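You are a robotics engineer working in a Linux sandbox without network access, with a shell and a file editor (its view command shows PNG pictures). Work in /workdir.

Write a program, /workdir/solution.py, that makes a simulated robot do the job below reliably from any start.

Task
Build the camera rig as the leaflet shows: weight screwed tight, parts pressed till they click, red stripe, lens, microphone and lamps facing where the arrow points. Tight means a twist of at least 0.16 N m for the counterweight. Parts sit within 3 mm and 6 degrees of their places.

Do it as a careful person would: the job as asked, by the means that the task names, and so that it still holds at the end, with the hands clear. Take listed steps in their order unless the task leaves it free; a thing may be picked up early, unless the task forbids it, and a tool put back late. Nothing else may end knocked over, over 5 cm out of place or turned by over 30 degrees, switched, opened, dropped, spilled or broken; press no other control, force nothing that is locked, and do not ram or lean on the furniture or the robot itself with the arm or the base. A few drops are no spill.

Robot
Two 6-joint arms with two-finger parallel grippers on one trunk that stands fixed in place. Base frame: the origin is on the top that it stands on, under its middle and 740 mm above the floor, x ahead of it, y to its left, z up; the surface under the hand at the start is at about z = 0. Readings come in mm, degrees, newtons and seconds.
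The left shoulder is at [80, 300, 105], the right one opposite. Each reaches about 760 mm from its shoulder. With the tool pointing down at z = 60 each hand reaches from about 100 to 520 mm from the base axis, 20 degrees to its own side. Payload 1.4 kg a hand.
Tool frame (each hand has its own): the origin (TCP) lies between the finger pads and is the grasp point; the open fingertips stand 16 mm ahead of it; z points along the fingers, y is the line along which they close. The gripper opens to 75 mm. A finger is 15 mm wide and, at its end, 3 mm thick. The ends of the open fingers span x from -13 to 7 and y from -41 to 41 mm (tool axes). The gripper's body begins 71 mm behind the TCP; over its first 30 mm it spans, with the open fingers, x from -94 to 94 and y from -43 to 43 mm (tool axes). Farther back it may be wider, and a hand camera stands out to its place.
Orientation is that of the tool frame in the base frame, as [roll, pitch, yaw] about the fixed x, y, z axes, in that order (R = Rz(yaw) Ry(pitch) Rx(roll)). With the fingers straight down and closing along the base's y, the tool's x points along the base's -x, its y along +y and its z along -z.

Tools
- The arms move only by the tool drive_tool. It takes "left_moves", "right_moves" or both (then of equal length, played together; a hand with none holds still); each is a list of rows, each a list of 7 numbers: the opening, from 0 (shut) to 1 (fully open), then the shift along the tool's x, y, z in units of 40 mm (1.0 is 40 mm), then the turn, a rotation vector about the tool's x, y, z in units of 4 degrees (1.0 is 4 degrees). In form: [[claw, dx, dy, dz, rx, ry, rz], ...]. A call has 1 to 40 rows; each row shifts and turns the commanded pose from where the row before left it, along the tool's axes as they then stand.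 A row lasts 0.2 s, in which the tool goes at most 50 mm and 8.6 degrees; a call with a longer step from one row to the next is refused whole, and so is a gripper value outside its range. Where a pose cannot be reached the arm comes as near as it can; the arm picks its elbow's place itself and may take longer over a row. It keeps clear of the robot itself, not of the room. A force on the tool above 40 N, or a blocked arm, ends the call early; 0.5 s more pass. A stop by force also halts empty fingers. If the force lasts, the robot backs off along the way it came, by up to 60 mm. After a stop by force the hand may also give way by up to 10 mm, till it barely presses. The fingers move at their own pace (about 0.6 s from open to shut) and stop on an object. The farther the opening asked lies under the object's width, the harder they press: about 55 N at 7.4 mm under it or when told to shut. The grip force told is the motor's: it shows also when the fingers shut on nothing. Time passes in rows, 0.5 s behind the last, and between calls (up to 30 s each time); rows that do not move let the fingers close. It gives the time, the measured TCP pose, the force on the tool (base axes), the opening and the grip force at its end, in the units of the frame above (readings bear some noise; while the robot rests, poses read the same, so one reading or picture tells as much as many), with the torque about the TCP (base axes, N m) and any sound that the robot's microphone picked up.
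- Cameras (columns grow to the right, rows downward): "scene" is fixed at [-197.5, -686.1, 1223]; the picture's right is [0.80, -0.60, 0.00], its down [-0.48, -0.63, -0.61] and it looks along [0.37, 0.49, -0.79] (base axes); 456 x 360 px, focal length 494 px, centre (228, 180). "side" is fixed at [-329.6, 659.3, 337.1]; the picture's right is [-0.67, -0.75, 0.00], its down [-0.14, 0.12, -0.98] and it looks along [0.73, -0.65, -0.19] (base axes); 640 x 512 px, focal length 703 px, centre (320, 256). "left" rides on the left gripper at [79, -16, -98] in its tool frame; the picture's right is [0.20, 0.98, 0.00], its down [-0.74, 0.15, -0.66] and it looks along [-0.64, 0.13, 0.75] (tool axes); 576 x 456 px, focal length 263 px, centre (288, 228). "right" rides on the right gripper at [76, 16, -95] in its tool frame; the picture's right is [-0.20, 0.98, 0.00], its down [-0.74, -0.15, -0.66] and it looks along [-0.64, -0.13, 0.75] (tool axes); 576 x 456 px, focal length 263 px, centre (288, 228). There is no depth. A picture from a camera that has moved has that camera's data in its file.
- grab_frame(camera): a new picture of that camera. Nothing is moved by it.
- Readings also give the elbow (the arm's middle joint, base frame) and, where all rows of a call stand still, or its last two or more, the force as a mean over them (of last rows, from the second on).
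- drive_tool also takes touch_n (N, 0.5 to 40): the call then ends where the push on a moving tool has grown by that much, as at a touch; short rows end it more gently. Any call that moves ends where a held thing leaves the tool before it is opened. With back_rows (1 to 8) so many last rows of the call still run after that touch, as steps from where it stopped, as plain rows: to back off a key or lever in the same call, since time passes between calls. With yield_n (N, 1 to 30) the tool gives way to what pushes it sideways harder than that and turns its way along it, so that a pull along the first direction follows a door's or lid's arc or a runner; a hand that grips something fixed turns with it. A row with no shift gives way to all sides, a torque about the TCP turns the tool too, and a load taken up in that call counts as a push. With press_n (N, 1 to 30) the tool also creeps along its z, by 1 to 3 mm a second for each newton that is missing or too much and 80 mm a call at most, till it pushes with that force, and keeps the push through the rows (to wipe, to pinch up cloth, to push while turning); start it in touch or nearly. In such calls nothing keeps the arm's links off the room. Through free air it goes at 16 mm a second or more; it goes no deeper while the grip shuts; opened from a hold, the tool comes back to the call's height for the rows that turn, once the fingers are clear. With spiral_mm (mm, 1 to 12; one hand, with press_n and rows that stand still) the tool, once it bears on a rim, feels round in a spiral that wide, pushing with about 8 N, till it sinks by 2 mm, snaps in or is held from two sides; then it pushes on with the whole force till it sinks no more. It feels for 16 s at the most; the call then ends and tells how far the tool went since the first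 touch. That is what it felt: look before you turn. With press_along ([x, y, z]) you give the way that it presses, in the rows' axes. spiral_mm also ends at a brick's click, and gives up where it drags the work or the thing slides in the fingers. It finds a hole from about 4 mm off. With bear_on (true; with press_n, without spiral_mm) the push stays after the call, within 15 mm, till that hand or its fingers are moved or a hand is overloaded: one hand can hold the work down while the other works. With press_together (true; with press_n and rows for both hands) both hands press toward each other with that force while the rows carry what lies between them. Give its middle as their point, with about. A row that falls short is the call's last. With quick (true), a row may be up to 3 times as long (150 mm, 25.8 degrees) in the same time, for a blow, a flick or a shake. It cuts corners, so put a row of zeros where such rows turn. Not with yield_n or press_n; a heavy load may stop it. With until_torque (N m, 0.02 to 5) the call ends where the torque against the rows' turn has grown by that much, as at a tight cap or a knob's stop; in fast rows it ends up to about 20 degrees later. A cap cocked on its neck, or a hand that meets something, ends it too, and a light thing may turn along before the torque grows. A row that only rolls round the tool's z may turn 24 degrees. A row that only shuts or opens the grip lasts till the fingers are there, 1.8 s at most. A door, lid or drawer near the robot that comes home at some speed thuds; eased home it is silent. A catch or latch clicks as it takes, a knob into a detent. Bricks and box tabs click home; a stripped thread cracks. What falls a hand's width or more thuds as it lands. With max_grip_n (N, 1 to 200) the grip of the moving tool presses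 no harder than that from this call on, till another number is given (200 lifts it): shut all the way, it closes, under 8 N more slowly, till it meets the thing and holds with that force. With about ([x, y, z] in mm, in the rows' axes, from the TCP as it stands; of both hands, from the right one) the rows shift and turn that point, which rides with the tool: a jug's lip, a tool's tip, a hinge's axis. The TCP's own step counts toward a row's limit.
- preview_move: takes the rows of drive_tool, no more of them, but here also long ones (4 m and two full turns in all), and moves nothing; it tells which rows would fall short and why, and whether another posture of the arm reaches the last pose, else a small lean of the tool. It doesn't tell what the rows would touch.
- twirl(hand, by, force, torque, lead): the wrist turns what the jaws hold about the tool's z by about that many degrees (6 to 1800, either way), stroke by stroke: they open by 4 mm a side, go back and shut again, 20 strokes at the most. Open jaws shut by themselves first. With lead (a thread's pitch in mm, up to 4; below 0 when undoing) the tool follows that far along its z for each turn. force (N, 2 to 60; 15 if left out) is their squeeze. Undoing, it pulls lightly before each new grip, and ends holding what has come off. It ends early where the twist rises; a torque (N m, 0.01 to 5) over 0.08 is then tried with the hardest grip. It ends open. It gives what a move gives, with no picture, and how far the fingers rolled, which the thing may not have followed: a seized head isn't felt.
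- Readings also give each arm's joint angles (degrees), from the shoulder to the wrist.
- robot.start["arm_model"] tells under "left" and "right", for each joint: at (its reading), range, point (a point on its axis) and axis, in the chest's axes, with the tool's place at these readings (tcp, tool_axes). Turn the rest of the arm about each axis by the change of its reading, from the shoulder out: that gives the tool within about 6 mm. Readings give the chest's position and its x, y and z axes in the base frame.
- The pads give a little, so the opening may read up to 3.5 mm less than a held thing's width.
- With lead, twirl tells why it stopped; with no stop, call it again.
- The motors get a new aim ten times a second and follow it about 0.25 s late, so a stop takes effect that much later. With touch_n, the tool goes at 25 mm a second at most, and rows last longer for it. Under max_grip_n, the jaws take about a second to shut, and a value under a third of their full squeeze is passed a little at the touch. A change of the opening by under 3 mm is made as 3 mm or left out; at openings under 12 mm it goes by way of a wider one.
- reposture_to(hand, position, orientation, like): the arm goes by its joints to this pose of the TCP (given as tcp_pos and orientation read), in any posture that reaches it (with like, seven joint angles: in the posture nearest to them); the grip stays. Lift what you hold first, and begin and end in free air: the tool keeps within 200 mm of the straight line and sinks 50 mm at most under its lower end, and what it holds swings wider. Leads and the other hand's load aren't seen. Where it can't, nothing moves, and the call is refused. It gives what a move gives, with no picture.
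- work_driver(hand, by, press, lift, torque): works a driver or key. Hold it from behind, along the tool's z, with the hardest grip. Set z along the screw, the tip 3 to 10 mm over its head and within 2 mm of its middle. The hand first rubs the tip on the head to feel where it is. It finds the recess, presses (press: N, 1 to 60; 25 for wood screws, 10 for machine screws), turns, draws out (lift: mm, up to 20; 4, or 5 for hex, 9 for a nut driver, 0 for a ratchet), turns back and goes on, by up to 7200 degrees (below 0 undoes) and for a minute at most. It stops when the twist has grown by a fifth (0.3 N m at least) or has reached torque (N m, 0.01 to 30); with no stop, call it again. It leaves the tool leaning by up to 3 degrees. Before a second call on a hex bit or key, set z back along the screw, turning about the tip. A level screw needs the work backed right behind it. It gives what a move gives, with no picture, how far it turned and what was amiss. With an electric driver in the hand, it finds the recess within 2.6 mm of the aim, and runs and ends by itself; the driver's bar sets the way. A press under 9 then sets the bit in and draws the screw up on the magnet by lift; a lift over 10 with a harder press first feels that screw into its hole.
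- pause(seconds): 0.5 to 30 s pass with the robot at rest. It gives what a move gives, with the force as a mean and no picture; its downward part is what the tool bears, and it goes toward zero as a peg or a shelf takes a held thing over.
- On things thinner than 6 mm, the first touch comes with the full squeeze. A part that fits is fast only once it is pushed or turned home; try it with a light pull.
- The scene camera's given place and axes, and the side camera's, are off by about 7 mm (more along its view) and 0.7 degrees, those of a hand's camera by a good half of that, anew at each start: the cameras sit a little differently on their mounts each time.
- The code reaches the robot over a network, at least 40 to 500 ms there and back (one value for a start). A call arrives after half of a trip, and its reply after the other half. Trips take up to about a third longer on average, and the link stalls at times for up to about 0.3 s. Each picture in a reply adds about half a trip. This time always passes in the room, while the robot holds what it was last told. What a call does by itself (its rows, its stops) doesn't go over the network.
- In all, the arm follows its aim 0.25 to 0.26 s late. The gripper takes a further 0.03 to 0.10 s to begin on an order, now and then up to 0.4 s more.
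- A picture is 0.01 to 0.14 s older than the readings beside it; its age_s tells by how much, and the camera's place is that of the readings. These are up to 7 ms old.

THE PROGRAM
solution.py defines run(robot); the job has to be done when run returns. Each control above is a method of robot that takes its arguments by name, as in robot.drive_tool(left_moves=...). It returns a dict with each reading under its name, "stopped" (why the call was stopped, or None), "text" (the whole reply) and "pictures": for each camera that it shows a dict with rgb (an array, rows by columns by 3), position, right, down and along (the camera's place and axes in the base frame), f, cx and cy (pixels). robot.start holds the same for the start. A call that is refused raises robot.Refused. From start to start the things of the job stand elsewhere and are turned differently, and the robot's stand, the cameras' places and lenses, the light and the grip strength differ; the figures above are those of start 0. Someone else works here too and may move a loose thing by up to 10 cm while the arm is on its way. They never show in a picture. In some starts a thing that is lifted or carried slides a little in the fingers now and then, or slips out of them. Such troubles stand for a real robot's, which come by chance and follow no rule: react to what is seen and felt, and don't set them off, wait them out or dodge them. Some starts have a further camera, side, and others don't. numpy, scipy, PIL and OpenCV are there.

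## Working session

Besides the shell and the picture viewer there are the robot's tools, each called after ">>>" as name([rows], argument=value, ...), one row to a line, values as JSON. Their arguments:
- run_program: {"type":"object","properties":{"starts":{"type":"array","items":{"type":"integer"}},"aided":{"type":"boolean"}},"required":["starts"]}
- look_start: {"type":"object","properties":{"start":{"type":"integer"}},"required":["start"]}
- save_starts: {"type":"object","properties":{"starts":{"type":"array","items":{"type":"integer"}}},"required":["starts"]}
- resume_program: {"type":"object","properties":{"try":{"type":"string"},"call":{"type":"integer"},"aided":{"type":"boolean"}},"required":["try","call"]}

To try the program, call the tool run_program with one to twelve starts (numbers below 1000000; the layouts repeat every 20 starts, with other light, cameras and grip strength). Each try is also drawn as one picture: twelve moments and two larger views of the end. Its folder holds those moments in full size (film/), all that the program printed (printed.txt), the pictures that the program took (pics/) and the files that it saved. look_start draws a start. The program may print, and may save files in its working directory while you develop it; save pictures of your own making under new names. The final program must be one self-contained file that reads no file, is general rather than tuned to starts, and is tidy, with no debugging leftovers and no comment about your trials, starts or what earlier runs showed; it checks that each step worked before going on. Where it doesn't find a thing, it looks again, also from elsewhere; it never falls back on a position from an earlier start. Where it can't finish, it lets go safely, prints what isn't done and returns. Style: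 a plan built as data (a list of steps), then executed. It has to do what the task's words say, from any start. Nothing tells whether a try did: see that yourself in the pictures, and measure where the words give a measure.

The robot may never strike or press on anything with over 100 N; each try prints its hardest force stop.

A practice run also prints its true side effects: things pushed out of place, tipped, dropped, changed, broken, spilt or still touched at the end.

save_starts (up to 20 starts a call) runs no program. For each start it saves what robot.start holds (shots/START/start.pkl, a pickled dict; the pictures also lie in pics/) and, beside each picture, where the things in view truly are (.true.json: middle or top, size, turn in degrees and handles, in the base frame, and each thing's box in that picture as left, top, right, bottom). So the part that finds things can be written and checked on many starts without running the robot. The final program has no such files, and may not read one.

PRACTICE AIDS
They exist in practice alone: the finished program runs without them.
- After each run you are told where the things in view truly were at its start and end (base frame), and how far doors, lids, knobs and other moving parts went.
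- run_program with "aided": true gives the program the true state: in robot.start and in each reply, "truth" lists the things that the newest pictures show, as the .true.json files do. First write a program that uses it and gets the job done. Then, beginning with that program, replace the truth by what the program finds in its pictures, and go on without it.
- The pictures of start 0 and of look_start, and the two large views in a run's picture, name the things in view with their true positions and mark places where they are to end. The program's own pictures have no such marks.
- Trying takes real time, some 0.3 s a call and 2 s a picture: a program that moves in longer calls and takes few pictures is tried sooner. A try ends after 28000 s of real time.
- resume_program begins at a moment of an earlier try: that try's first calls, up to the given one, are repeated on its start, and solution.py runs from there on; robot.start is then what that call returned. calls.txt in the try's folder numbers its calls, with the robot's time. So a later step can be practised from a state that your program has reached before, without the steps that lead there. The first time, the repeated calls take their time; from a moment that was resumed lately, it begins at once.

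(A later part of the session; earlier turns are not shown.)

View /workdir/v/a.png

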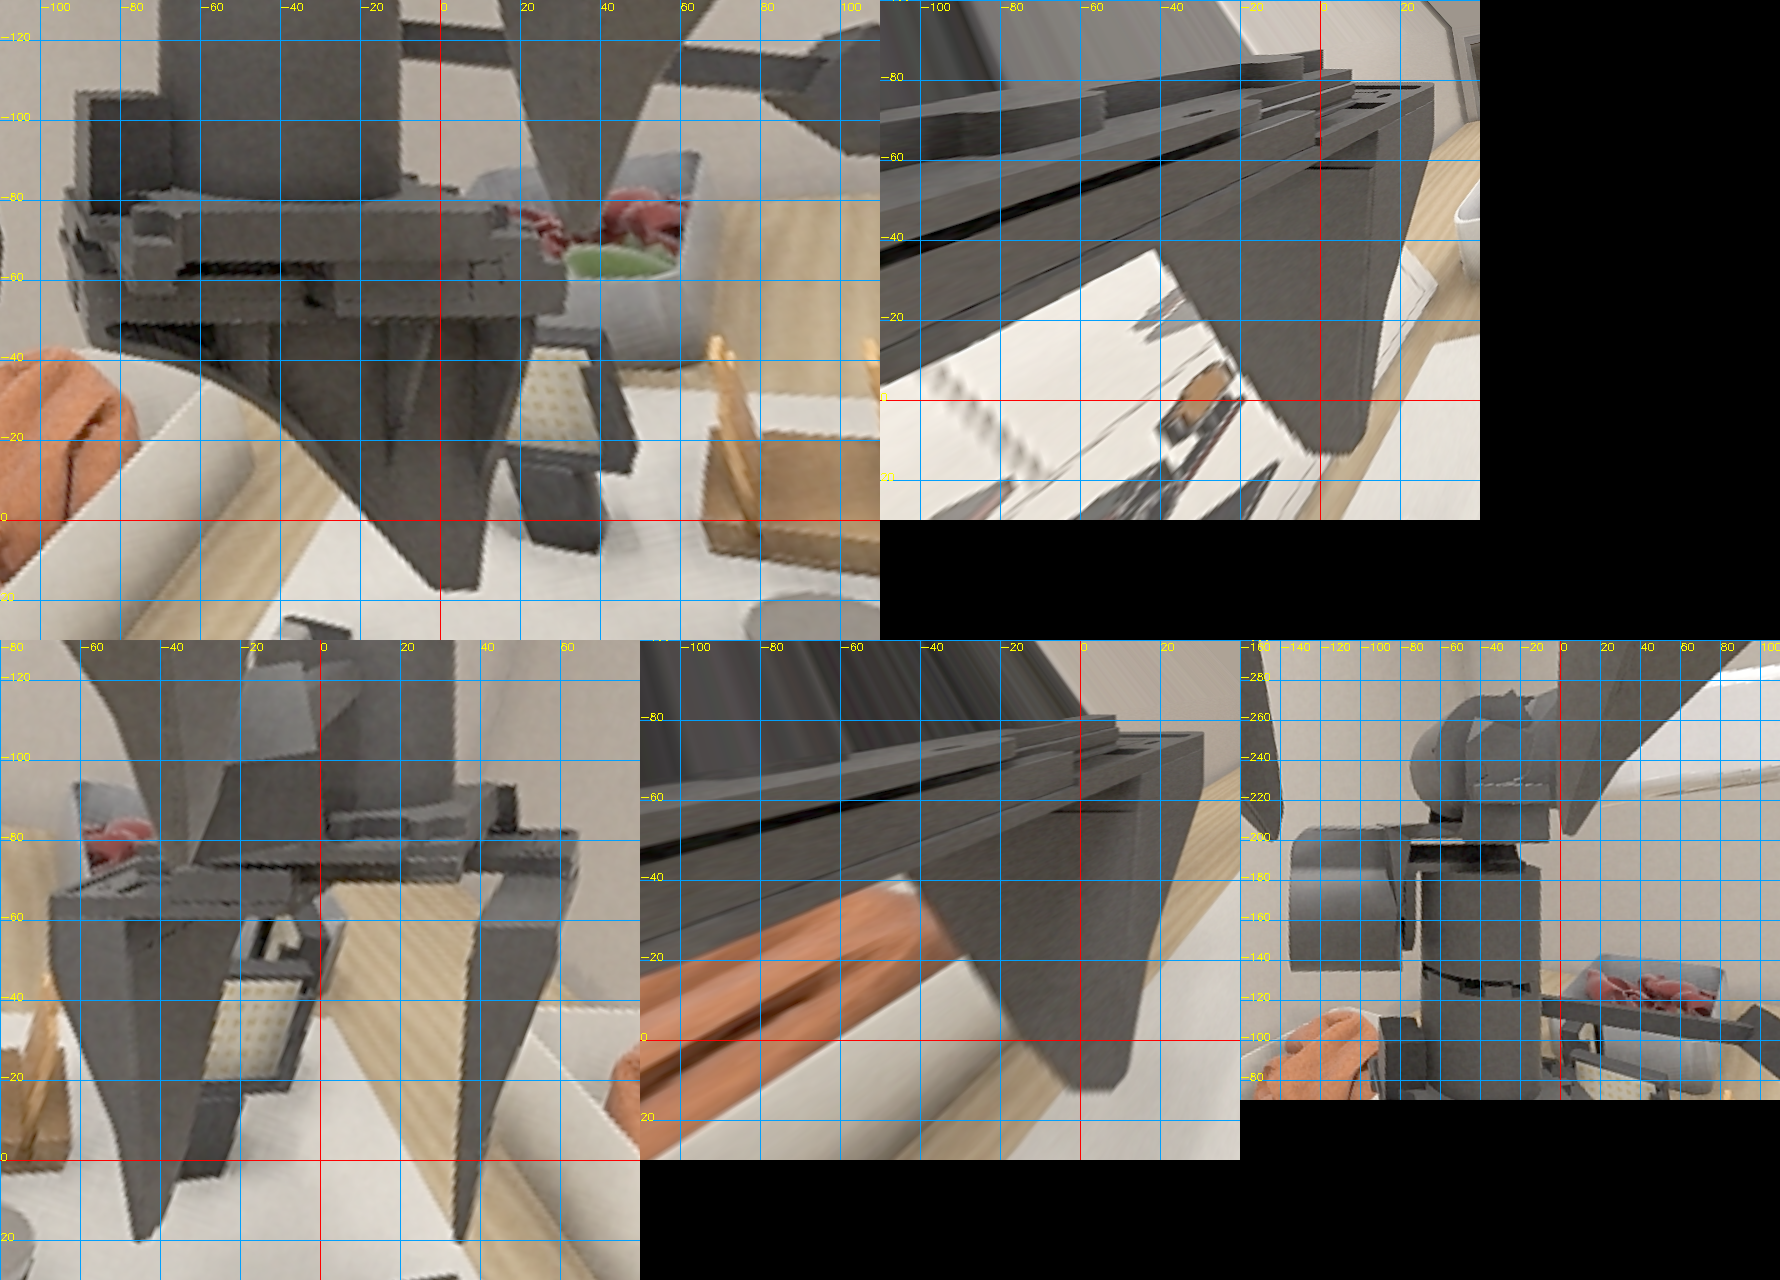

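```bash
cd /workdir && ls && cat src/a_geometry.py && cat src/b_shapes.py
```

```text
ba.py
build0.sh
crop.py
dims.py
e1.py
e2.py
kin.py
lib0.py
lib1.py
mont.py
pics
runs
shots
solution.py
src
start0
t1.py
t2.py
t3.py
t4.py
t5.py
t6.py
v
vtools.py
import itertools

import cv2
import numpy as np
from scipy import ndimage
from scipy.spatial.transform import Rotation

# ---------------------------------------------------------------- geometry

EX, EY, EZ = np.eye(3)


def unit(v):
    v = np.asarray(v, float)
    return v / np.maximum(np.linalg.norm(v, axis=-1, keepdims=True), 1e-12)


def norm(v):
    return float(np.linalg.norm(v))


def cross(a, b):
    a, b = np.asarray(a), np.asarray(b)
    return np.stack([a[..., 1] * b[..., 2] - a[..., 2] * b[..., 1],
                     a[..., 2] * b[..., 0] - a[..., 0] * b[..., 2],
                     a[..., 0] * b[..., 1] - a[..., 1] * b[..., 0]], -1)


def exp_rot(w):
    """Rotation matrix of a rotation vector (radians)."""
    return cv2.Rodrigues(np.asarray(w, float))[0]


def log_rot(R):
    """Rotation vector (radians) of a rotation matrix."""
    return Rotation.from_matrix(R).as_rotvec()


def rot(axis, degrees):
    return exp_rot(unit(axis) * np.radians(degrees))


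def angle_between(a, b):
    return float(np.degrees(np.arccos(np.clip(unit(a) @ unit(b), -1, 1))))


def turn_between(a, b):
    """The least rotation that takes direction a to direction b."""
    axis = cross(unit(a), unit(b))
    return rot(axis, angle_between(a, b)) if norm(axis) > 1e-9 else np.eye(3)


def pose(p=(0, 0, 0), R=None):
    T = np.eye(4)
    T[:3, 3] = p
    if R is not None:
        T[:3, :3] = R
    return T


def inv(T):
    return pose(-T[:3, :3].T @ T[:3, 3], T[:3, :3].T)


def apply(T, points):
    return np.asarray(points, float) @ T[:3, :3].T + T[:3, 3]


def shifted(T, by):
    return pose(T[:3, 3] + by, T[:3, :3])


def turned(T, R, about):
    """The pose T after the rotation R about a point, both in the outer frame."""
    return pose(about + R @ (T[:3, 3] - about), R @ T[:3, :3])


def nudged(T, step):
    """The pose T after a small shift and turn (6 numbers) in its own axes."""
    return T @ pose(step[:3], exp_rot(step[3:]))


def difference(A, B):
    """The step that nudges pose A to pose B."""
    D = inv(A) @ B
    return np.r_[D[:3, 3], log_rot(D[:3, :3])]


def gap(A, B):
    """Distance (mm) and angle (degrees) between two poses."""
    d = difference(A, B)
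    return norm(d[:3]), float(np.degrees(norm(d[3:])))


def between(A, B, share):
    return nudged(A, difference(A, B) * share)


def adjoint(T):
    """Maps a step in the axes of T to the same step in the outer frame."""
    R, (x, y, z) = T[:3, :3], T[:3, 3]
    A = np.zeros((6, 6))
    A[:3, :3] = A[3:, 3:] = R
    A[:3, 3:] = np.array([[0, -z, y], [z, 0, -x], [-y, x, 0]]) @ R
    return A


def spread(mm, degrees):
    """Six standard deviations of a pose, from those of its place and of its turn."""
    return np.r_[np.broadcast_to(mm, 3), np.radians(np.broadcast_to(degrees, 3))]


# ---------------------------------------------------------------- shapes

COLOURS = {
    'other': (170, 145, 110), 'white': (205, 200, 192), 'black': (45, 45, 45),
    'steel': (165, 162, 158), 'blue': (25, 60, 115), 'red': (175, 40, 32),
    'orange': (180, 112, 48), 'brown': (125, 85, 48), 'foam': (88, 88, 88),
    'panel': (150, 140, 118), 'mirror': (55, 55, 55), 'hand': (45, 45, 45),
}
STUFF = {name: i for i, name in enumerate(COLOURS)}
PALETTE = np.array(list(COLOURS.values()), np.float32)


class Solid:
    """A convex solid through rings of corners, swollen by a rounding radius."""

    def __init__(self, rings, stuff, rounding=0.0):
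        self.corners = np.concatenate(rings).astype(float)
        self.stuff, self.rounding = STUFF[stuff], rounding
        n, m = len(rings[0]), len(rings)
        faces = [list(range(n)), list(range((m - 1) * n, m * n))]
        faces += [[k * n + i, k * n + (i + 1) % n, (k + 1) * n + (i + 1) % n, (k + 1) * n + i]
                  for k in range(m - 1) for i in range(n)]
        middle, planes, sides = self.corners.mean(0), [], {}
        for f, face in enumerate(faces):
            ring = self.corners[face]
            normal = unit(cross(ring, np.roll(ring, -1, 0)).sum(0))
            normal *= np.sign(normal @ (ring.mean(0) - middle))
            planes.append([*normal, (ring @ normal).max() + rounding])
            for a, b in zip(face, np.roll(face, -1)):
                sides.setdefault((min(a, b), max(a, b)), []).append(f)
        self.planes = np.array(planes)
        self.edges = np.array([[*ends, *pair] for ends, pair in sides.items()])


def box(x, y, z, stuff, rounding=0.0):
    """A box between the given limits; a single number is a width about zero."""
    (x0, x1), (y0, y1), (z0, z1) = [
        np.add((-s / 2, s / 2) if np.isscalar(s) else s, (rounding, -rounding)) for s in (x, y, z)]
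    return Solid([[(x0, y0, h), (x1, y0, h), (x1, y1, h), (x0, y1, h)] for h in (z0, z1)],
                 stuff, rounding)


def lathe(profile, stuff, at=(0, 0), axis='z', sides=24):
    """A round solid about z or y from (place along the axis, radius) pairs."""
    t = np.arange(sides) * 2 * np.pi / sides
    grow = 1 / np.cos(np.pi / sides) ** 0.67
    rings = [np.c_[at[0] + grow * r * np.cos(t), at[1] + grow * r * np.sin(t), np.full(sides, s)]
             for s, r in profile]
    return Solid([r[:, [0, 2, 1]] if axis == 'y' else r for r in rings], stuff)


def peg(x, y, z, width, depth, chamfer=1.5):
    """A steel peg between two heights: its sides mirror the dark ground, its cap is bright."""
    rings = [[(x + sx * (width / 2 - c), y + sy * (depth / 2 - c), z[1] - chamfer + c)
              for sx, sy in ((-1, -1), (1, -1), (1, 1), (-1, 1))] for c in (0, chamfer)]
    return [box((x - width / 2, x + width / 2), (y - depth / 2, y + depth / 2),
                (z[0], z[1] - chamfer), 'mirror'), Solid(rings, 'steel')]


class Shape:
    """A rigid set of solids, with sample points along their edges."""

    def __init__(self, solids, spacing=3.0):
        self.solids = solids
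        self.planes = np.concatenate([s.planes for s in solids])
        self.first = np.cumsum([0] + [len(s.planes) for s in solids[:-1]])
        self.stuff = np.array([s.stuff for s in solids])
        self.corners = np.concatenate([s.corners for s in solids])
        self.low = np.min([s.corners.min(0) - s.rounding for s in solids], 0)
        self.high = np.max([s.corners.max(0) + s.rounding for s in solids], 0)
        self.middle, self.radius = (self.low + self.high) / 2, norm(self.high - self.low) / 2
        rows, offset = [], 0
        for k, s in enumerate(solids):
            for a, b, f, g in s.edges:
                length = norm(s.corners[b] - s.corners[a])
                if length > 0.8:
                    count = max(1, int(length / spacing))
                    rows += [(a + offset, b + offset, (i + 0.5) / count, self.first[k] + f,
                              self.first[k] + g, k, s.rounding, length / count) for i in range(count)]
            offset += len(s.corners)
        rows = np.array(rows)
        self.ends, self.share = rows[:, :2].astype(int), rows[:, 2:3]
        a, b = self.corners[self.ends.T]
        self.points, self.tangents = a + (b - a) * self.share, unit(b - a)
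        self.left, self.right = self.planes[rows[:, 3:5].astype(int).T, :3]
        self.owner, self.rounding, self.length = rows[:, 5].astype(int), rows[:, 6], rows[:, 7]
        self.sharp = (self.left * self.right).sum(1) < 0.5

    def entries(self, origin, rays):
        """How far along each ray it enters each solid (inf where it misses)."""
        slope = rays.astype(np.float32) @ self.planes[:, :3].T.astype(np.float32)
        slope[slope == 0] = 1e-9
        t = (self.planes[:, 3] - self.planes[:, :3] @ origin).astype(np.float32) / slope
        enter = np.maximum.reduceat(np.where(slope < 0, t, -np.inf), self.first, 1)
        leave = np.minimum.reduceat(np.where(slope > 0, t, np.inf), self.first, 1)
        return np.where((enter < leave) & (enter > 0), enter, np.inf)

    def clearance(self, points):
        """A lower bound of each point's distance from the shape (negative inside)."""
        height = points @ self.planes[:, :3].T - self.planes[:, 3]
        return np.maximum.reduceat(height, self.first, 1).min(1)
```

```bash
cd /workdir && cat src/d_vision.py && cat dims.py
```

```text
# ---------------------------------------------------------------- edges in pictures


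class View:
    """A picture with the estimated pose of its camera."""

    def __init__(self, picture):
        self.rgb = np.asarray(picture['rgb'], np.uint8)
        self.image = cv2.GaussianBlur(self.rgb.astype(np.float32), (0, 0), 0.7)
        self.f = float(picture['f'])
        self.centre = np.array([picture['cx'], picture['cy']]) - 0.5
        axes = np.array([picture['right'], picture['down'], picture['along']], float).T
        self.T = pose(picture['position'], Rotation.from_matrix(axes).as_matrix())
        self.blind = np.zeros(self.rgb.shape[:2], bool)

    def project(self, points):
        """Pixels of points given in the camera's frame."""
        return points[..., :2] / np.maximum(points[..., 2:], 1e-3) * self.f + self.centre

    def rays(self, pixels):
        return np.concatenate([(pixels - self.centre) / self.f, np.ones_like(pixels[..., :1])], -1)

    def sees(self, pixels, margin=3):
        h, w = self.blind.shape
        x, y = pixels[..., 0], pixels[..., 1]
        inside = (x > margin) & (x < w - 1 - margin) & (y > margin) & (y < h - 1 - margin)
        return inside & ~self.blind[np.clip(y, 0, h - 1).astype(int), np.clip(x, 0, w - 1).astype(int)]

    def sample(self, pixels, image=None):
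        grid = pixels.astype(np.float32).reshape(len(pixels), -1, 2)
        values = cv2.remap(self.image if image is None else image, grid, None, cv2.INTER_LINEAR,
                           borderMode=cv2.BORDER_REPLICATE)
        return values.reshape(*pixels.shape[:-1], -1)


def cast(rays, scene, skip=None):
    """Depth and stuff first met by each ray; scene lists (shape, pose in the camera's frame).

    skip is (index in scene, solid for each ray): the solid that this ray passes through."""
    depth, stuff = np.full(len(rays), np.inf), np.zeros(len(rays), int)
    directions = unit(rays)
    for k, (shape, T) in enumerate(scene):
        middle = apply(T, shape.middle)
        along = directions @ middle
        near = np.flatnonzero((middle @ middle - along ** 2 < shape.radius ** 2) & (along > -shape.radius))
        if not len(near):
            continue
        t = shape.entries(inv(T)[:3, 3], rays[near] @ T[:3, :3])
        if skip and skip[0] == k:
            own = np.flatnonzero(skip[1][near] >= 0)
            t[own, skip[1][near][own]] = np.inf
        first, t = t.argmin(1), t.min(1)
        closer = t < depth[near]
        depth[near[closer]], stuff[near[closer]] = t[closer], shape.stuff[first[closer]]
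    return depth, stuff


class Outline:
    """The edge points of one shape that a view should show, with the stuff on both sides."""

    def __init__(self, view, scene, k, creases=False, most=400):
        shape, T = scene[k]
        sight = shape.points - inv(T)[:3, 3]
        left, right = (shape.left * sight).sum(1) < 0, (shape.right * sight).sum(1) < 0
        rim = left != right
        index = np.flatnonzero(rim | (creases & left & right & shape.sharp))
        pixels = view.project(apply(T, shape.points[index]))
        index = index[view.sees(pixels) & (apply(T, shape.points[index])[:, 2] > 20)]
        stride = int(np.ceil(max(len(index), 1) / most))
        index = index[::stride]
        rim, outward = rim[index], unit(shape.left[index] + shape.right[index])
        across = unit(cross(shape.tangents[index], sight[index]))
        across *= np.where((across * outward).sum(1) < 0, -1, 1)[:, None]
        points = shape.points[index] + shape.rounding[index, None] * np.where(rim[:, None], across, outward)
        seen = apply(T, points)
        pixels = view.project(seen)
        normals = unit((across @ T[:3, :3].T)[:, :2])
        length = np.linalg.norm(view.project(seen + shape.tangents[index] @ T[:3, :3].T) - pixels, axis=1)
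        n, own = len(index), shape.owner[index]
        rays = view.rays(np.concatenate([pixels, pixels - 1.2 * normals, pixels + 1.5 * normals]))
        depth, stuff = cast(rays, scene, (k, np.r_[own, np.full(n, -1), np.where(rim, own, -1)]))
        depth, stuff = depth.reshape(3, n) - seen[:, 2], stuff.reshape(3, n)
        keep = (depth[0] > -0.7) & (depth[1:].min(0) > -5) & view.sees(pixels)
        keep &= (stuff[1] == shape.stuff[own]) | (depth[1] > 5)
        self.index, self.points, self.pixels = index[keep], points[keep], pixels[keep]
        self.normals, self.inner, self.outer = normals[keep], shape.stuff[own][keep], stuff[2][keep]
        self.weight = np.minimum(length * shape.length[index] * stride / 3, 1.5)[keep]
        self.contrast = PALETTE[self.outer] - PALETTE[self.inner]
        self.faint = np.linalg.norm(self.contrast, axis=1) < 30
        self.weight *= np.where(self.faint, 0.25, 1)

    def match(self, view, reach):
        """Finds the likely edges within reach (pixels) along each point's normal."""
        steps = np.arange(-reach - 2, reach + 2.01, 0.5)
        line = self.pixels[:, None] + steps[None, :, None] * self.normals[:, None]
        along = self.normals[:, None, ::-1] * [1, -1]
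        colours = sum(view.sample(line + s * along) for s in (-1, 0, 1)) / 3
        slope = colours[:, 2:] - colours[:, :-2]
        size = np.maximum(np.linalg.norm(self.contrast, axis=1), 30)[:, None]
        rise = (slope * self.contrast[:, None]).sum(2) / size
        either = self.faint | (self.inner == STUFF['steel']) | (self.outer == STUFF['steel'])
        rise = np.where(self.faint[:, None], np.abs(slope.sum(2)) / 1.7, rise)
        full = np.where(either, 0.08, 0.13)[:, None] * size + 4
        before, peak, after = rise[:, :-2], rise[:, 1:-1], rise[:, 2:]
        crest = (peak > before) & (peak >= after) & (peak > 0.25 * full + 1) & view.sees(line[:, 2:-2], 1)
        quality = np.where(crest, np.minimum(peak / full, 1) * (0.4 + 0.6 * peak / (rise.max(1)[:, None] + 1e-3)), 0)
        place = steps[2:-2] + 0.25 * (before - after) / np.minimum(before - 2 * peak + after, -1e-6)
        best = np.argsort(-quality, 1)[:, :4]
        self.quality = np.take_along_axis(quality, best, 1)
        self.offsets = np.where(self.quality > 0, np.take_along_axis(place, best, 1), 0)

    def misfit(self, view, T, blur):
        """Residuals (pixels), weights and their derivatives by a step of the shape at pose T."""
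        seen = apply(T, self.points)
        moved = ((view.project(seen) - self.pixels) * self.normals).sum(1)
        errors = self.offsets - moved[:, None]
        belief = self.quality / (1 + (errors / blur) ** 2 / 3) ** 3
        total = belief.sum(1)
        residual = (belief * errors).sum(1) / (total + 1e-9)
        z = seen[:, 2:]
        pull = np.c_[self.normals, -(self.normals * seen[:, :2] / z).sum(1)] * view.f / z @ T[:3, :3]
        return residual, self.weight * np.minimum(total, 1), np.c_[pull, cross(self.points, pull)]
exec(open('/workdir/src/a_geometry.py').read()); exec(open('/workdir/src/b_shapes.py').read())
D0=dict(
 foot=dict(z0=0,h=17,r=3,py=-15,pw=15,ph=35,sy=62,sr=4.6,sh=31.6,a0=-77,a1=-56,aw=16.6,W=150,L=180),
 column=dict(w=26,h=100,r=1.2,pw=16,top=110),
 rail=dict(h=17.5,r=3,px=115.5,pw=12,pd=12,cw=21,cd=14,ch=27,ph=28,s0=6.2,s1=11.4,sx=139.8,W=280,d=30,z0=0),
 camera=dict(y0=-20,y1=19,h=65.4,r=4,pw=12,pd=12,top=74,dx=37.3,dr=7,dh=71,bx=-36,by=-4.4,br=4,bh=68.5,lx=6,lz=35,lr=25,l1=-57,r0=-54,r1=-51,dy=1.7,py=0,px=0,W=100),
 mic=dict(w=20,d=29,h=16,z=30.3,fr=14.7,f0=-44,f1=-3,br=10.2,b1=31.6,fc=6.6,fr0=10.9),
 lamp=dict(sw=27,sd=27,z0=41,y0=-4,y1=12,r=1.5,f=-12.4,ct=88,wi=32.2,li=27.4,ly=-9.5,sill=44,pw=30,p0=45,p1=93,top=96.5,w=70),
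 weight=dict(b0=9,b1=24,c=1,r=23.8,top=32),
 filter=dict(h=55,tw=23.3,w=62,t=4,top=70),
 stand=dict(s=2.5),
 board=dict(W=800,L=300,r=1),
)
def make(n,d):
    g=type('o',(),d)
    if n=='foot': return [box(g.W,g.L,(g.z0,g.h),'black',g.r),*peg(0,g.py,(g.h,g.ph),g.pw,g.pw),lathe([(g.h,g.sr),(g.sh-1,g.sr),(g.sh,g.sr-1)],'steel',(0,g.sy),sides=12),
        Solid([[(0,g.a0,z),(g.aw,g.a1,z),(-g.aw,g.a1,z)] for z in (g.h-.2,g.h+.2)],'red')]
    if n=='column': return [box(g.w,g.w,(0,g.h),'blue',g.r),*peg(0,0,(g.h,g.top),g.pw,g.pw)]
    if n=='rail': return [box(g.W,g.d,(g.z0,g.h),'black',g.r),*peg(0,0,(g.h,g.ch),g.cw,g.cd),*peg(g.px,0,(g.h,g.ph),g.pw,g.pd),*peg(-g.px,0,(g.h,g.ph),g.pw,g.pd),box(2*g.sx,(-g.d/2-.2,-g.d/2+.2),(g.s0,g.s1),'red')]
    if n=='camera': return [box(g.W,(g.y0,g.y1),(0,g.h),'black',g.r),*peg(g.px,g.py,(g.h,g.top),g.pw,g.pd),lathe([(g.h,g.dr),(g.dh-1,g.dr)],'mirror',(g.dx,g.dy),sides=16),lathe([(g.dh-1,g.dr),(g.dh,g.dr-1)],'steel',(g.dx,g.dy),sides=16),lathe([(g.h,g.br),(g.bh,g.br)],'red',(g.bx,g.by),sides=12),
        lathe([(g.y0,g.lr),(g.l1,g.lr)],'black',(g.lx,g.lz),'y'),lathe([(g.r0,g.lr+.3),(g.r1,g.lr+.3)],'red',(g.lx,g.lz),'y')]
    if n=='mic': return [box(g.w,g.d,(0,g.h),'red',1),lathe([(g.f0,g.fr0),(g.f0+g.fc,g.fr),(g.f1,g.fr)],'foam',(0,g.z),'y',16),lathe([(g.f1,g.br),(g.b1,g.br)],'black',(0,g.z),'y',16)]
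    if n=='lamp': return [box(g.sw,g.sd,(0,g.z0),'black',1.5),box(g.w,(g.y0,g.y1),(g.z0,g.top),'black',g.r),box(2*g.pw,(g.y0-.4,g.y0),(g.p0,g.p1),'panel'),
        box((g.wi,35),(g.f,g.y0),(g.z0,g.ct),'black'),box((-35,-g.wi),(g.f,g.y0),(g.z0,g.ct),'black'),box((g.li,g.wi),(g.f,g.ly),(g.z0,g.ct),'black'),box((-g.wi,-g.li),(g.f,g.ly),(g.z0,g.ct),'black'),box(70,(g.f,g.y0),(g.z0,g.sill),'black')]
    if n=='weight': return [lathe([(0,g.r-1),(1,g.r),(g.top-g.c,g.r),(g.top,g.r-g.c)],'steel'),lathe([(g.b0,24),(g.b1,24)],'black')]
    if n=='filter': return [box(g.w,g.t,(0,g.h),'orange'),box(g.tw,g.t,(g.h,g.top),'orange')]
    if n=='stand': return [box(80,84,(0,4),'brown'),box(80,(-42,-25-g.s),(4,16),'brown'),box(80,(25+g.s,42),(4,16),'brown'),box(80,50-2*g.s,(4,16),'brown')]
    if n=='board': return [box(g.W,g.L,(0,10),'white',g.r)]
```

```bash
cd /workdir && cat kin.py lib0.py lib1.py build0.sh vtools.py ba.py t6.py
```

```text
import numpy as np, pickle
from scipy.spatial.transform import Rotation as Rot
def axrot(a,t):
    x,y,z=a; c,s=np.cos(t),np.sin(t); C=1-c
    return np.array([[c+x*x*C,x*y*C-z*s,x*z*C+y*s],[y*x*C+z*s,c+y*y*C,y*z*C-x*s],[z*x*C-y*s,z*y*C+x*s,c+z*z*C]])
class Kin:
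    def __init__(s,start,h):
        m=start['arm_model'][h]; idx=[0,1,3,4,5,6]
        ch=np.array(start['chest position'])
        s.at=np.array(m['at'])[idx]; s.rng=np.array(m['range'])[idx]
        s.pt=np.array(m['point'])[idx]+ch; s.ax=np.array(m['axis'])[idx]
        s.ax/=np.linalg.norm(s.ax,axis=1)[:,None]
        s.tcp=np.array(m['tcp'])+ch
        s.R0=Rot.from_matrix(np.array(m['tool_axes']).T).as_matrix()
    def fk(s,q,full=False):
        R=np.eye(3); t=np.zeros(3); P=[];A=[]
        for i in range(6):
            P.append(R@s.pt[i]+t); A.append(R@s.ax[i])
            Ri=axrot(s.ax[i],np.radians(q[i]-s.at[i]))
            t=t+R@(s.pt[i]-Ri@s.pt[i]); R=R@Ri
        if full: return R@s.tcp+t,R@s.R0,np.array(P),np.array(A)
        return R@s.tcp+t,R@s.R0
    def ik(s,p,R,q0=None,it=40):
        q=np.array(s.at if q0 is None else q0,float)
        for _ in range(it):
            pp,RR,P,A=s.fk(q,True)
            e=np.r_[p-pp,200*Rot.from_matrix(R@RR.T).as_rotvec()]
            if np.abs(e).max()<0.05: break
            J=np.vstack([np.cross(A,pp-P).T,200*A.T])
            dq=np.degrees(np.linalg.solve(J.T@J+25*np.eye(6),J.T@e))
            q=q+dq*min(1,25/np.abs(dq).max())
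        return q,np.abs(e).max()
    def margin(s,q): return np.minimum(q-s.rng[:,0],s.rng[:,1]-q)
import numpy as np, pickle, time
from scipy.spatial.transform import Rotation as Rot
from PIL import Image

def rpy2R(o): return Rot.from_euler('xyz', o, degrees=True).as_matrix()
def R2rpy(R): return Rot.from_matrix(R).as_euler('xyz', degrees=True)
def Rz(a): return Rot.from_euler('z', a, degrees=True).as_matrix()
def Ry(a): return Rot.from_euler('y', a, degrees=True).as_matrix()
def Rx(a): return Rot.from_euler('x', a, degrees=True).as_matrix()
DOWN=np.diag([-1.,1,-1])
def down(yaw=0,pitch=0,roll=0): return Rz(yaw)@Ry(-pitch)@Rx(roll)@DOWN

class Bot:
    def __init__(s, robot):
        s.r=robot; s.last=robot.start; s.log=[]
        s.cmd={h:s.pose(h) for h in ('left','right')}
        s.claw={'left':1.0,'right':1.0}
    def pose(s,h): return np.array(s.last[h+'_tcp_pos']), rpy2R(s.last[h+'_orientation'])
    def rows(s,h,p,R,claw=None,step=40,ang=7,minrows=1):
        p0,R0=s.cmd[h]; p=np.array(p,float)
        rv=Rot.from_matrix(R0.T@R).as_rotvec()
        n=int(max(minrows,np.ceil(np.linalg.norm(p-p0)/step),np.ceil(np.degrees(np.linalg.norm(rv))/ang)))
        out=[]; Rc=R0
        if claw is not None: s.claw[h]=claw
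        for i in range(n):
            d=Rc.T@(p-p0)/n
            out.append([s.claw[h],*(d/40),*(np.degrees(rv)/n/4)])
            Rc=Rc@Rot.from_rotvec(rv/n).as_matrix()
        s.cmd[h]=(p,R)
        return [[float(x) for x in r] for r in out]
    def move(s,h,p,R,claw=None,step=40,ang=7,minrows=1,**kw):
        rows=s.rows(h,p,R,claw,step,ang,minrows)
        while rows:
            s.last=s.r.drive_tool(**{h+'_moves':rows[:40]},**kw); rows=rows[40:]
        s.rep(h)
        return s.last
    def rep(s,h):
        p,R=s.pose(h); c=s.cmd[h]
        print(h,'t',s.last['clock'],'cmd',c[0].round(1),'err',(p-c[0]).round(1),'rerr',np.degrees(Rot.from_matrix(R@c[1].T).as_rotvec()).round(1),'F',s.last[h+'_contact_force'],'open',s.last[h+'_opening'],'stop',s.last['stopped'],'pics',list(s.last.get('pictures',{})))
    def shot(s,cam,tag=''):
        r=s.r.grab_frame(camera=cam)
        s.log.append(dict(cam=cam,tag=tag,pic=r['pictures'][cam],state={k:v for k,v in s.last.items() if k!='pictures'},reply={k:v for k,v in r.items() if k!='pictures'}))
        return r['pictures'][cam]
    def save(s):
        pickle.dump(s.log,open('log.pkl','wb'))
CAM={'left':np.array([79,-16,-98.]),'right':np.array([76,16,-95.])}
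class Bot2(Bot):
    def __init__(s,robot):
        super().__init__(robot)
        s.K={h:Kin(robot.start,h) for h in ('left','right')}
        s.cam={}
        for h in ('left','right'):
            p,R=s.pose(h); c=robot.start['pictures'][h]
            s.cam[h]=(R.T@(c['position']-p),R.T@np.array([c['right'],c['down'],c['along']]).T)
        s.qc={h:s.q(h) for h in ('left','right')}
    def q(s,h): return np.array(s.last[h+'_joint angles'])[[0,1,3,4,5,6]]
    def pts(s,h,q):
        p,R,P,A=s.K[h].fk(q,True)
        G=np.array([[0,40,16],[0,-40,16],[35,75,-65],[-35,75,-65],[35,-75,-65],[-35,-75,-65],[100,20,-85],[100,-20,-85],[-70,0,-170]])
        return np.vstack([G@R.T+p,P[3]-[0,0,45],P[4]-[0,0,45]])
    def jmove(s,h,q,claw=None,still=2):
        q0=s.qc[h]; n=int(np.ceil(max(np.abs(q-q0).max()/5,1)))
        rows=[]
        for i in range(1,n+1):
            p,R=s.K[h].fk(q0+(q-q0)*i/n)
            rows+=s.rows(h,p,R,claw,45,8)
        rows+=[[s.claw[h],0,0,0,0,0,0]]*still
        while rows:
            s.last=s.r.drive_tool(**{h+'_moves':rows[:40]}); rows=rows[40:]
            if 'reach' in s.last['text'] : print(s.last['text'])
        s.qc[h]=np.array(q,float); s.rep(h)
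    def safe(s,h,q,zmin=135,xmax=520):
        P=s.pts(h,q)
        return P[:,2].min()>zmin and (P[:,0]-0.5*P[:,2]).max()<xmax-40 and P[:,0].min()>100
    def pathsafe(s,h,q0,q,**k):
        return all(s.safe(h,q0+(q-q0)*t,**k) for t in np.linspace(0.05,1,12))
    def views(s,h,P,n,rng,dmin=130,dmax=260,zmin=135):
        out=[]; K=s.K[h]
        for _ in range(4000):
            az=rng.uniform(0,360); el=rng.uniform(30,88); d=rng.uniform(dmin,dmax)
            v=-np.array([np.cos(np.radians(az))*np.cos(np.radians(el)),np.sin(np.radians(az))*np.cos(np.radians(el)),np.sin(np.radians(el))])
            x=np.cross(v,rng.normal(size=3)); x/=np.linalg.norm(x)
            Rc=np.array([x,np.cross(v,x),v]).T@Rx(-rng.uniform(8,24))
            R=Rc@s.cam[h][1].T; p=P-v*d-R@s.cam[h][0]
            if p[2]<zmin or R[2,2]>0.1: continue
            q,e=K.ik(p,R,it=15)
            if e<1 and K.margin(q).min()>8 and q[2]<160 and s.safe(h,q,zmin=zmin):
                if all(np.dot(v,w)<np.cos(np.radians(18)) for _,w in out): out.append((q,v))
                if len(out)>=n: break
        return [q for q,_ in out]
cat lib0.py kin.py lib1.py $1 > solution.py
exec(open('/workdir/dims.py').read()); exec(open('/workdir/src/d_vision.py').read())
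import pickle, json, time
from PIL import Image, ImageDraw
np.set_printoptions(precision=2,suppress=True,linewidth=180)
NAMES={'rig foot':'foot','lamp filter':'filter','counterweight':'weight','column':'column','cross rail':'rail','camera':'camera','microphone':'mic','video lamp':'lamp','filter stand':'stand','prep board':'board'}
def draw(view,scene,s=2,creases=False,box=None,gamma=0.7,ks=None):
    a=(255*(view.rgb/255.)**gamma).astype(np.uint8)
    a=cv2.resize(a,None,fx=s,fy=s,interpolation=cv2.INTER_CUBIC)
    for k in (range(len(scene)) if ks is None else ks):
        o=Outline(view,scene,k,creases,2000)
        for p,f in zip(o.pixels,o.faint):
            cv2.circle(a,tuple(np.round(((p+.5)*s-.5)*16).astype(int)),16 if s>2 else 10,(0,255,255) if f else (0,255,0),-1,cv2.LINE_AA,4)
    a=a[::-1,::-1]
    if box: a=a[box[1]*s:box[3]*s,box[0]*s:box[2]*s]
    return np.ascontiguousarray(a)
def tile(ims,out='v/a.png',W=1800):
    x=y=hh=0; pos=[]
    for im in ims:
        if x+im.shape[1]>W: x=0;y+=hh;hh=0
        pos.append((x,y)); x+=im.shape[1]; hh=max(hh,im.shape[0])
    O=Image.new('RGB',(max(p[0]+im.shape[1] for p,im in zip(pos,ims)),y+hh))
    for im,p in zip(ims,pos): O.paste(Image.fromarray(im),p)
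    O.save(out)
def gripper_mask(views):
    m=np.max([v.rgb.max(2) for v in views],0)<125
    lab,n=ndimage.label(m); m=lab==lab[-5,288]
    return ndimage.binary_dilation(ndimage.binary_fill_holes(m),iterations=3)
from vtools import *
BIAS=[0.]
def coarse(view,B,maxdeg=8):
    scene=[(s,inv(view.T)@T) for n,s,T in B]
    blind=view.blind; view.blind=np.zeros_like(blind)
    O=[Outline(view,scene,k,False,120) for k in range(len(B))]; view.blind=blind
    X=np.concatenate([apply(scene[k][1],o.points) for k,o in enumerate(O)]); N=np.concatenate([o.normals for o in O]); C=np.concatenate([o.contrast for o in O]); W=np.concatenate([o.weight*~o.faint for o in O])
    C=C/np.maximum((C*C).sum(1),900)[:,None]
    img=cv2.GaussianBlur(view.image,(0,0),3)
    best=(-1,None)
    g=np.arange(-maxdeg,maxdeg+.1,1.0)
    Rs=Rotation.from_rotvec(np.radians([(a,b,c) for a in g for b in g for c in (-5,-2.5,0,2.5,5)])).as_matrix()
    P=view.project(np.einsum('rij,nj->rni',Rs,X))
    d=view.sample(P+3*N,img)-view.sample(P-3*N,img)
    s=(np.clip((d*C).sum(2),-.1,.5)*view.sees(P)*W).sum(1)
    R=Rs[s.argmax()]
    view.T=view.T@pose(R=R.T)
def fitview(view,B,sched=((16,8),(10,4),(6,2),(4,1),(3,.7)),prior=None):
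    T0=view.T.copy()
    for reach,blur in sched:
        scene=[(s,inv(view.T)@T) for n,s,T in B]
        O=[Outline(view,scene,k) for k in range(len(B))]
        for o in O:
            if len(o.points): o.match(view,reach)
        for it in range(5):
            H=np.diag(1/spread(8,4)**2)*blur**2; g=H@difference(view.T,T0); tw=0;tt=0;rr=0
            for o,(n,s,T) in zip(O,B):
                if not len(o.points): continue
                rel=inv(view.T)@T; r,w,J=o.misfit(view,rel,blur); J=-J@adjoint(inv(rel))
                H+=J.T@(J*w[:,None]); g+=J.T@(w*r); tw+=w.sum(); tt+=o.weight.sum(); rr+=(w*r*r).sum()
            view.T=nudged(view.T,np.linalg.solve(H,g))
    return tw/tt,np.sqrt(rr/tw)
def bundle(V,B,D,reach,blur,free=(),creases=False,dimsd=3):
    keys=[(n,k) for n in D for k in D[n] if n in set(b[0] for b in B)]
    sh={n:Shape(make(n,D[n])) for n in D}; B[:]=[(n,sh[n],T) for n,_,T in B]
    dP={}
    for n,k in keys:
        d=dict(D[n]); d[k]+=.01; sol=make(n,d); c=np.concatenate([s.corners for s in sol]); s=sh[n]
        a,b=c[s.ends.T]; dP[n,k]=((a+(b-a)*s.share-s.points)/.01,(np.array([x.rounding for x in sol])[s.owner]-s.rounding)/.01)
    nv,nb,nk=6*len(V),6*len(B),len(keys); N=nv+nb+nk+4
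    H=np.zeros((N,N)); g=np.zeros(N); tw=rr=0
    for i,v in enumerate(V):
        scene=[(s,inv(v.T)@T) for n,s,T in B]
        for k,(n,s,T) in enumerate(B):
            o=Outline(v,scene,k,creases,800)
            if not len(o.points): continue
            o.match(v,reach); rel=scene[k][1]; r,w,J=o.misfit(v,rel,blur)
            w=w*np.minimum(1,(250/apply(rel,o.points)[:,2])**2)
            ks=[j for j,kk in enumerate(keys) if kk[0]==n]
            off=unit(o.points-s.points[o.index]+1e-9)
            Jd=np.array([(J[:,:3]*(dP[keys[j]][0][o.index]+off*dP[keys[j]][1][o.index,None])).sum(1) for j in ks]).reshape(len(ks),len(r)).T
            Jf=np.c_[((o.pixels-v.centre)*o.normals).sum(1)/v.f,o.normals,np.sign(o.contrast.sum(1))*~o.faint]
            r=r-BIAS[0]*Jf[:,3]
            JJ=np.c_[-J@adjoint(inv(rel)),J,Jd,Jf]; idx=np.r_[6*i:6*i+6,nv+6*k:nv+6*k+6,nv+nb+np.array(ks,int),N-4:N]
            H[np.ix_(idx,idx)]+=JJ.T@(JJ*w[:,None]); g[idx]+=JJ.T@(w*r); tw+=w.sum(); rr+=(w*r*r).sum()
    pr=np.r_[np.tile(spread(5,2),len(V)),np.concatenate([spread([1,1,1e-3],[1e-3,1e-3,1]) if n in free else spread(1e-3,1e-4) for n,_,_ in B]),np.full(nk,dimsd*.3),1,1e-4,1e-4,1e-4][np.r_[:N-4,N-3,N-2,N-1,N-4]]
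    H+=np.diag(1/pr**2); x=np.linalg.solve(H,g)
    for i,v in enumerate(V): v.T=nudged(v.T,x[6*i:6*i+6])
    B[:]=[(n,s,nudged(T,x[nv+6*k:nv+6*k+6])) for k,(n,s,T) in enumerate(B)]
    for j,(n,k) in enumerate(keys):
        D[n][k]+=x[nv+nb+j]
        if k in('r','pc','c') : D[n][k]=max(D[n][k],0.3)
    BIAS[0]+=x[-1]; H[N-4:,N-4:]-=np.diag(1/pr[-4:]**2)
    return np.sqrt(rr/tw),tw,np.linalg.solve(H,g)[-4:],BIAS
from vtools import *
from kin import Kin
from lib0 import rpy2R
from scipy.optimize import least_squares
L=pickle.load(open('runs/004_start1/log.pkl','rb')); _,Ts,B=pickle.load(open('v/t4.pkl','rb'))
st=pickle.load(open('shots/1/start.pkl','rb'))
CAL={};MM={};KK={}
def tool(s,h): return pose(s[h+'_tcp_pos'],rpy2R(s[h+'_orientation']))
def qq(s,h): return np.array(s[h+'_joint angles'])[[0,1,3,4,5,6]]
def grav(K,q):
    p,R,P,A=K.fk(q,True)
    ms=[((P[1]+P[2])/2,1.4,2),((P[2]+P[3])/2,1.0,3),(P[4],.45,4),(P[5],.4,5),(p-R[:,2]*80-R[:,0]*35,.7,6)]
    return np.array([sum(np.cross(c-P[j],[0,0,-9.81*m])@A[j] for c,m,k in ms if k>j)/1000 for j in range(6)])
def true_tool(h,q,Tt,x):
    K=KK[h]; g=grav(K,q); dq=x[:6]+x[12:18]*g+x[18:24]*np.tanh(g/.05)
    return nudged(np.eye(4),x[24:30])@pose(*K.fk(q+dq))@inv(pose(*K.fk(q)))@Tt
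for h in('left','right'):
    K=KK[h]=Kin(st,h); M=MM[h]=inv(tool(st,h))@View(st['pictures'][h]).T
    dat=[(qq(l['state'],h),View(l['pic']).T@inv(M),T) for l,T in zip(L,Ts) if l['cam']==h]
    def res(x):
        out=[difference(true_tool(h,q,Tt,x)@nudged(M,x[6:12]),T)/spread(.4,.1) for q,Tt,T in dat]
        return np.r_[np.concatenate(out),x[:6]/3,x[6:12]/spread(4,.5),x[12:18]/[.1,.1,.1,.6,.6,.6],x[18:24]/.3,x[24:]/spread(15,.3)]
    r=least_squares(res,np.zeros(30)); e=r.fun[:6*len(dat)].reshape(-1,6)*[.4,.4,.4,.1,.1,.1]; CAL[h]=r.x
    print('rms',e.std(0),'\n   off',r.x[:6],'mount',r.x[6:9],np.degrees(r.x[9:12]),'comp',r.x[12:18],'lash',r.x[18:24],r.x[24:27],np.degrees(r.x[27:]))
    print('true mount',nudged(M,r.x[6:12])[:3,3],'home err',true_tool(h,qq(st,h),tool(st,h),r.x)[:3,3]-st[h+'_tcp_pos'])
def rect(v,T,u,w,o,ur,wr,s=4):
    U,W=np.meshgrid(np.arange(*ur,1/s),np.arange(*wr,1/s))
    X=o+U[...,None]*u+W[...,None]*w
    a=v.sample(v.project(apply(T,X)),v.rgb.astype(np.float32)); a=np.ascontiguousarray((255*(a/255)**.6).astype(np.uint8))
    for x in range(ur[0],ur[1],10):
        cv2.line(a,((x-ur[0])*s,0),((x-ur[0])*s,2000),(255,0,0) if x==0 else (0,160,255),1) if x%20==0 else None; cv2.putText(a,str(x),((x-ur[0])*s,10),0,.35,(255,255,0)) if x%20==0 else None
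    for y in range(wr[0],wr[1],10):
        cv2.line(a,(0,(y-wr[0])*s),(2000,(y-wr[0])*s),(255,0,0) if y==0 else (0,160,255),1) if y%20==0 else None; cv2.putText(a,str(y),(0,(y-wr[0])*s),0,.35,(255,255,0)) if y%20==0 else None
    return a
def cam_of(l):
    h=l['cam']; v=View(l['pic']); Tt=true_tool(h,qq(l['state'],h),v.T@inv(MM[h]),CAL[h]); v.T=Tt@nudged(MM[h],CAL[h][6:12]); return v
def rel(l,h): 
    v=cam_of(l); return v,inv(v.T)@true_tool(h,qq(l['state'],h),tool(l['state'],h),CAL[h])
L5=pickle.load(open('runs/005_start1/log.pkl','rb')); L6=pickle.load(open('runs/006_start1/log.pkl','rb'))
if __name__=='__main__':
    ims=[rect(*rel(L6[2],'right'),EX,EZ,0*EY,(-110,110),(-130,30)), rect(*rel(L5[16],'left'),EX,EZ,37.5*EY,(-110,40),(-100,30)),rect(*rel(L6[14],'right'),EY,EZ,0*EX,(-80,80),(-130,30)),rect(*rel(L5[20],'right'),EX,EZ,-37.5*EY,(-110,40),(-100,30)),rect(*rel(L5[0],'right'),EX,EZ,0*EY,(-160,110),(-300,-70),2)]
    tile(ims)
```

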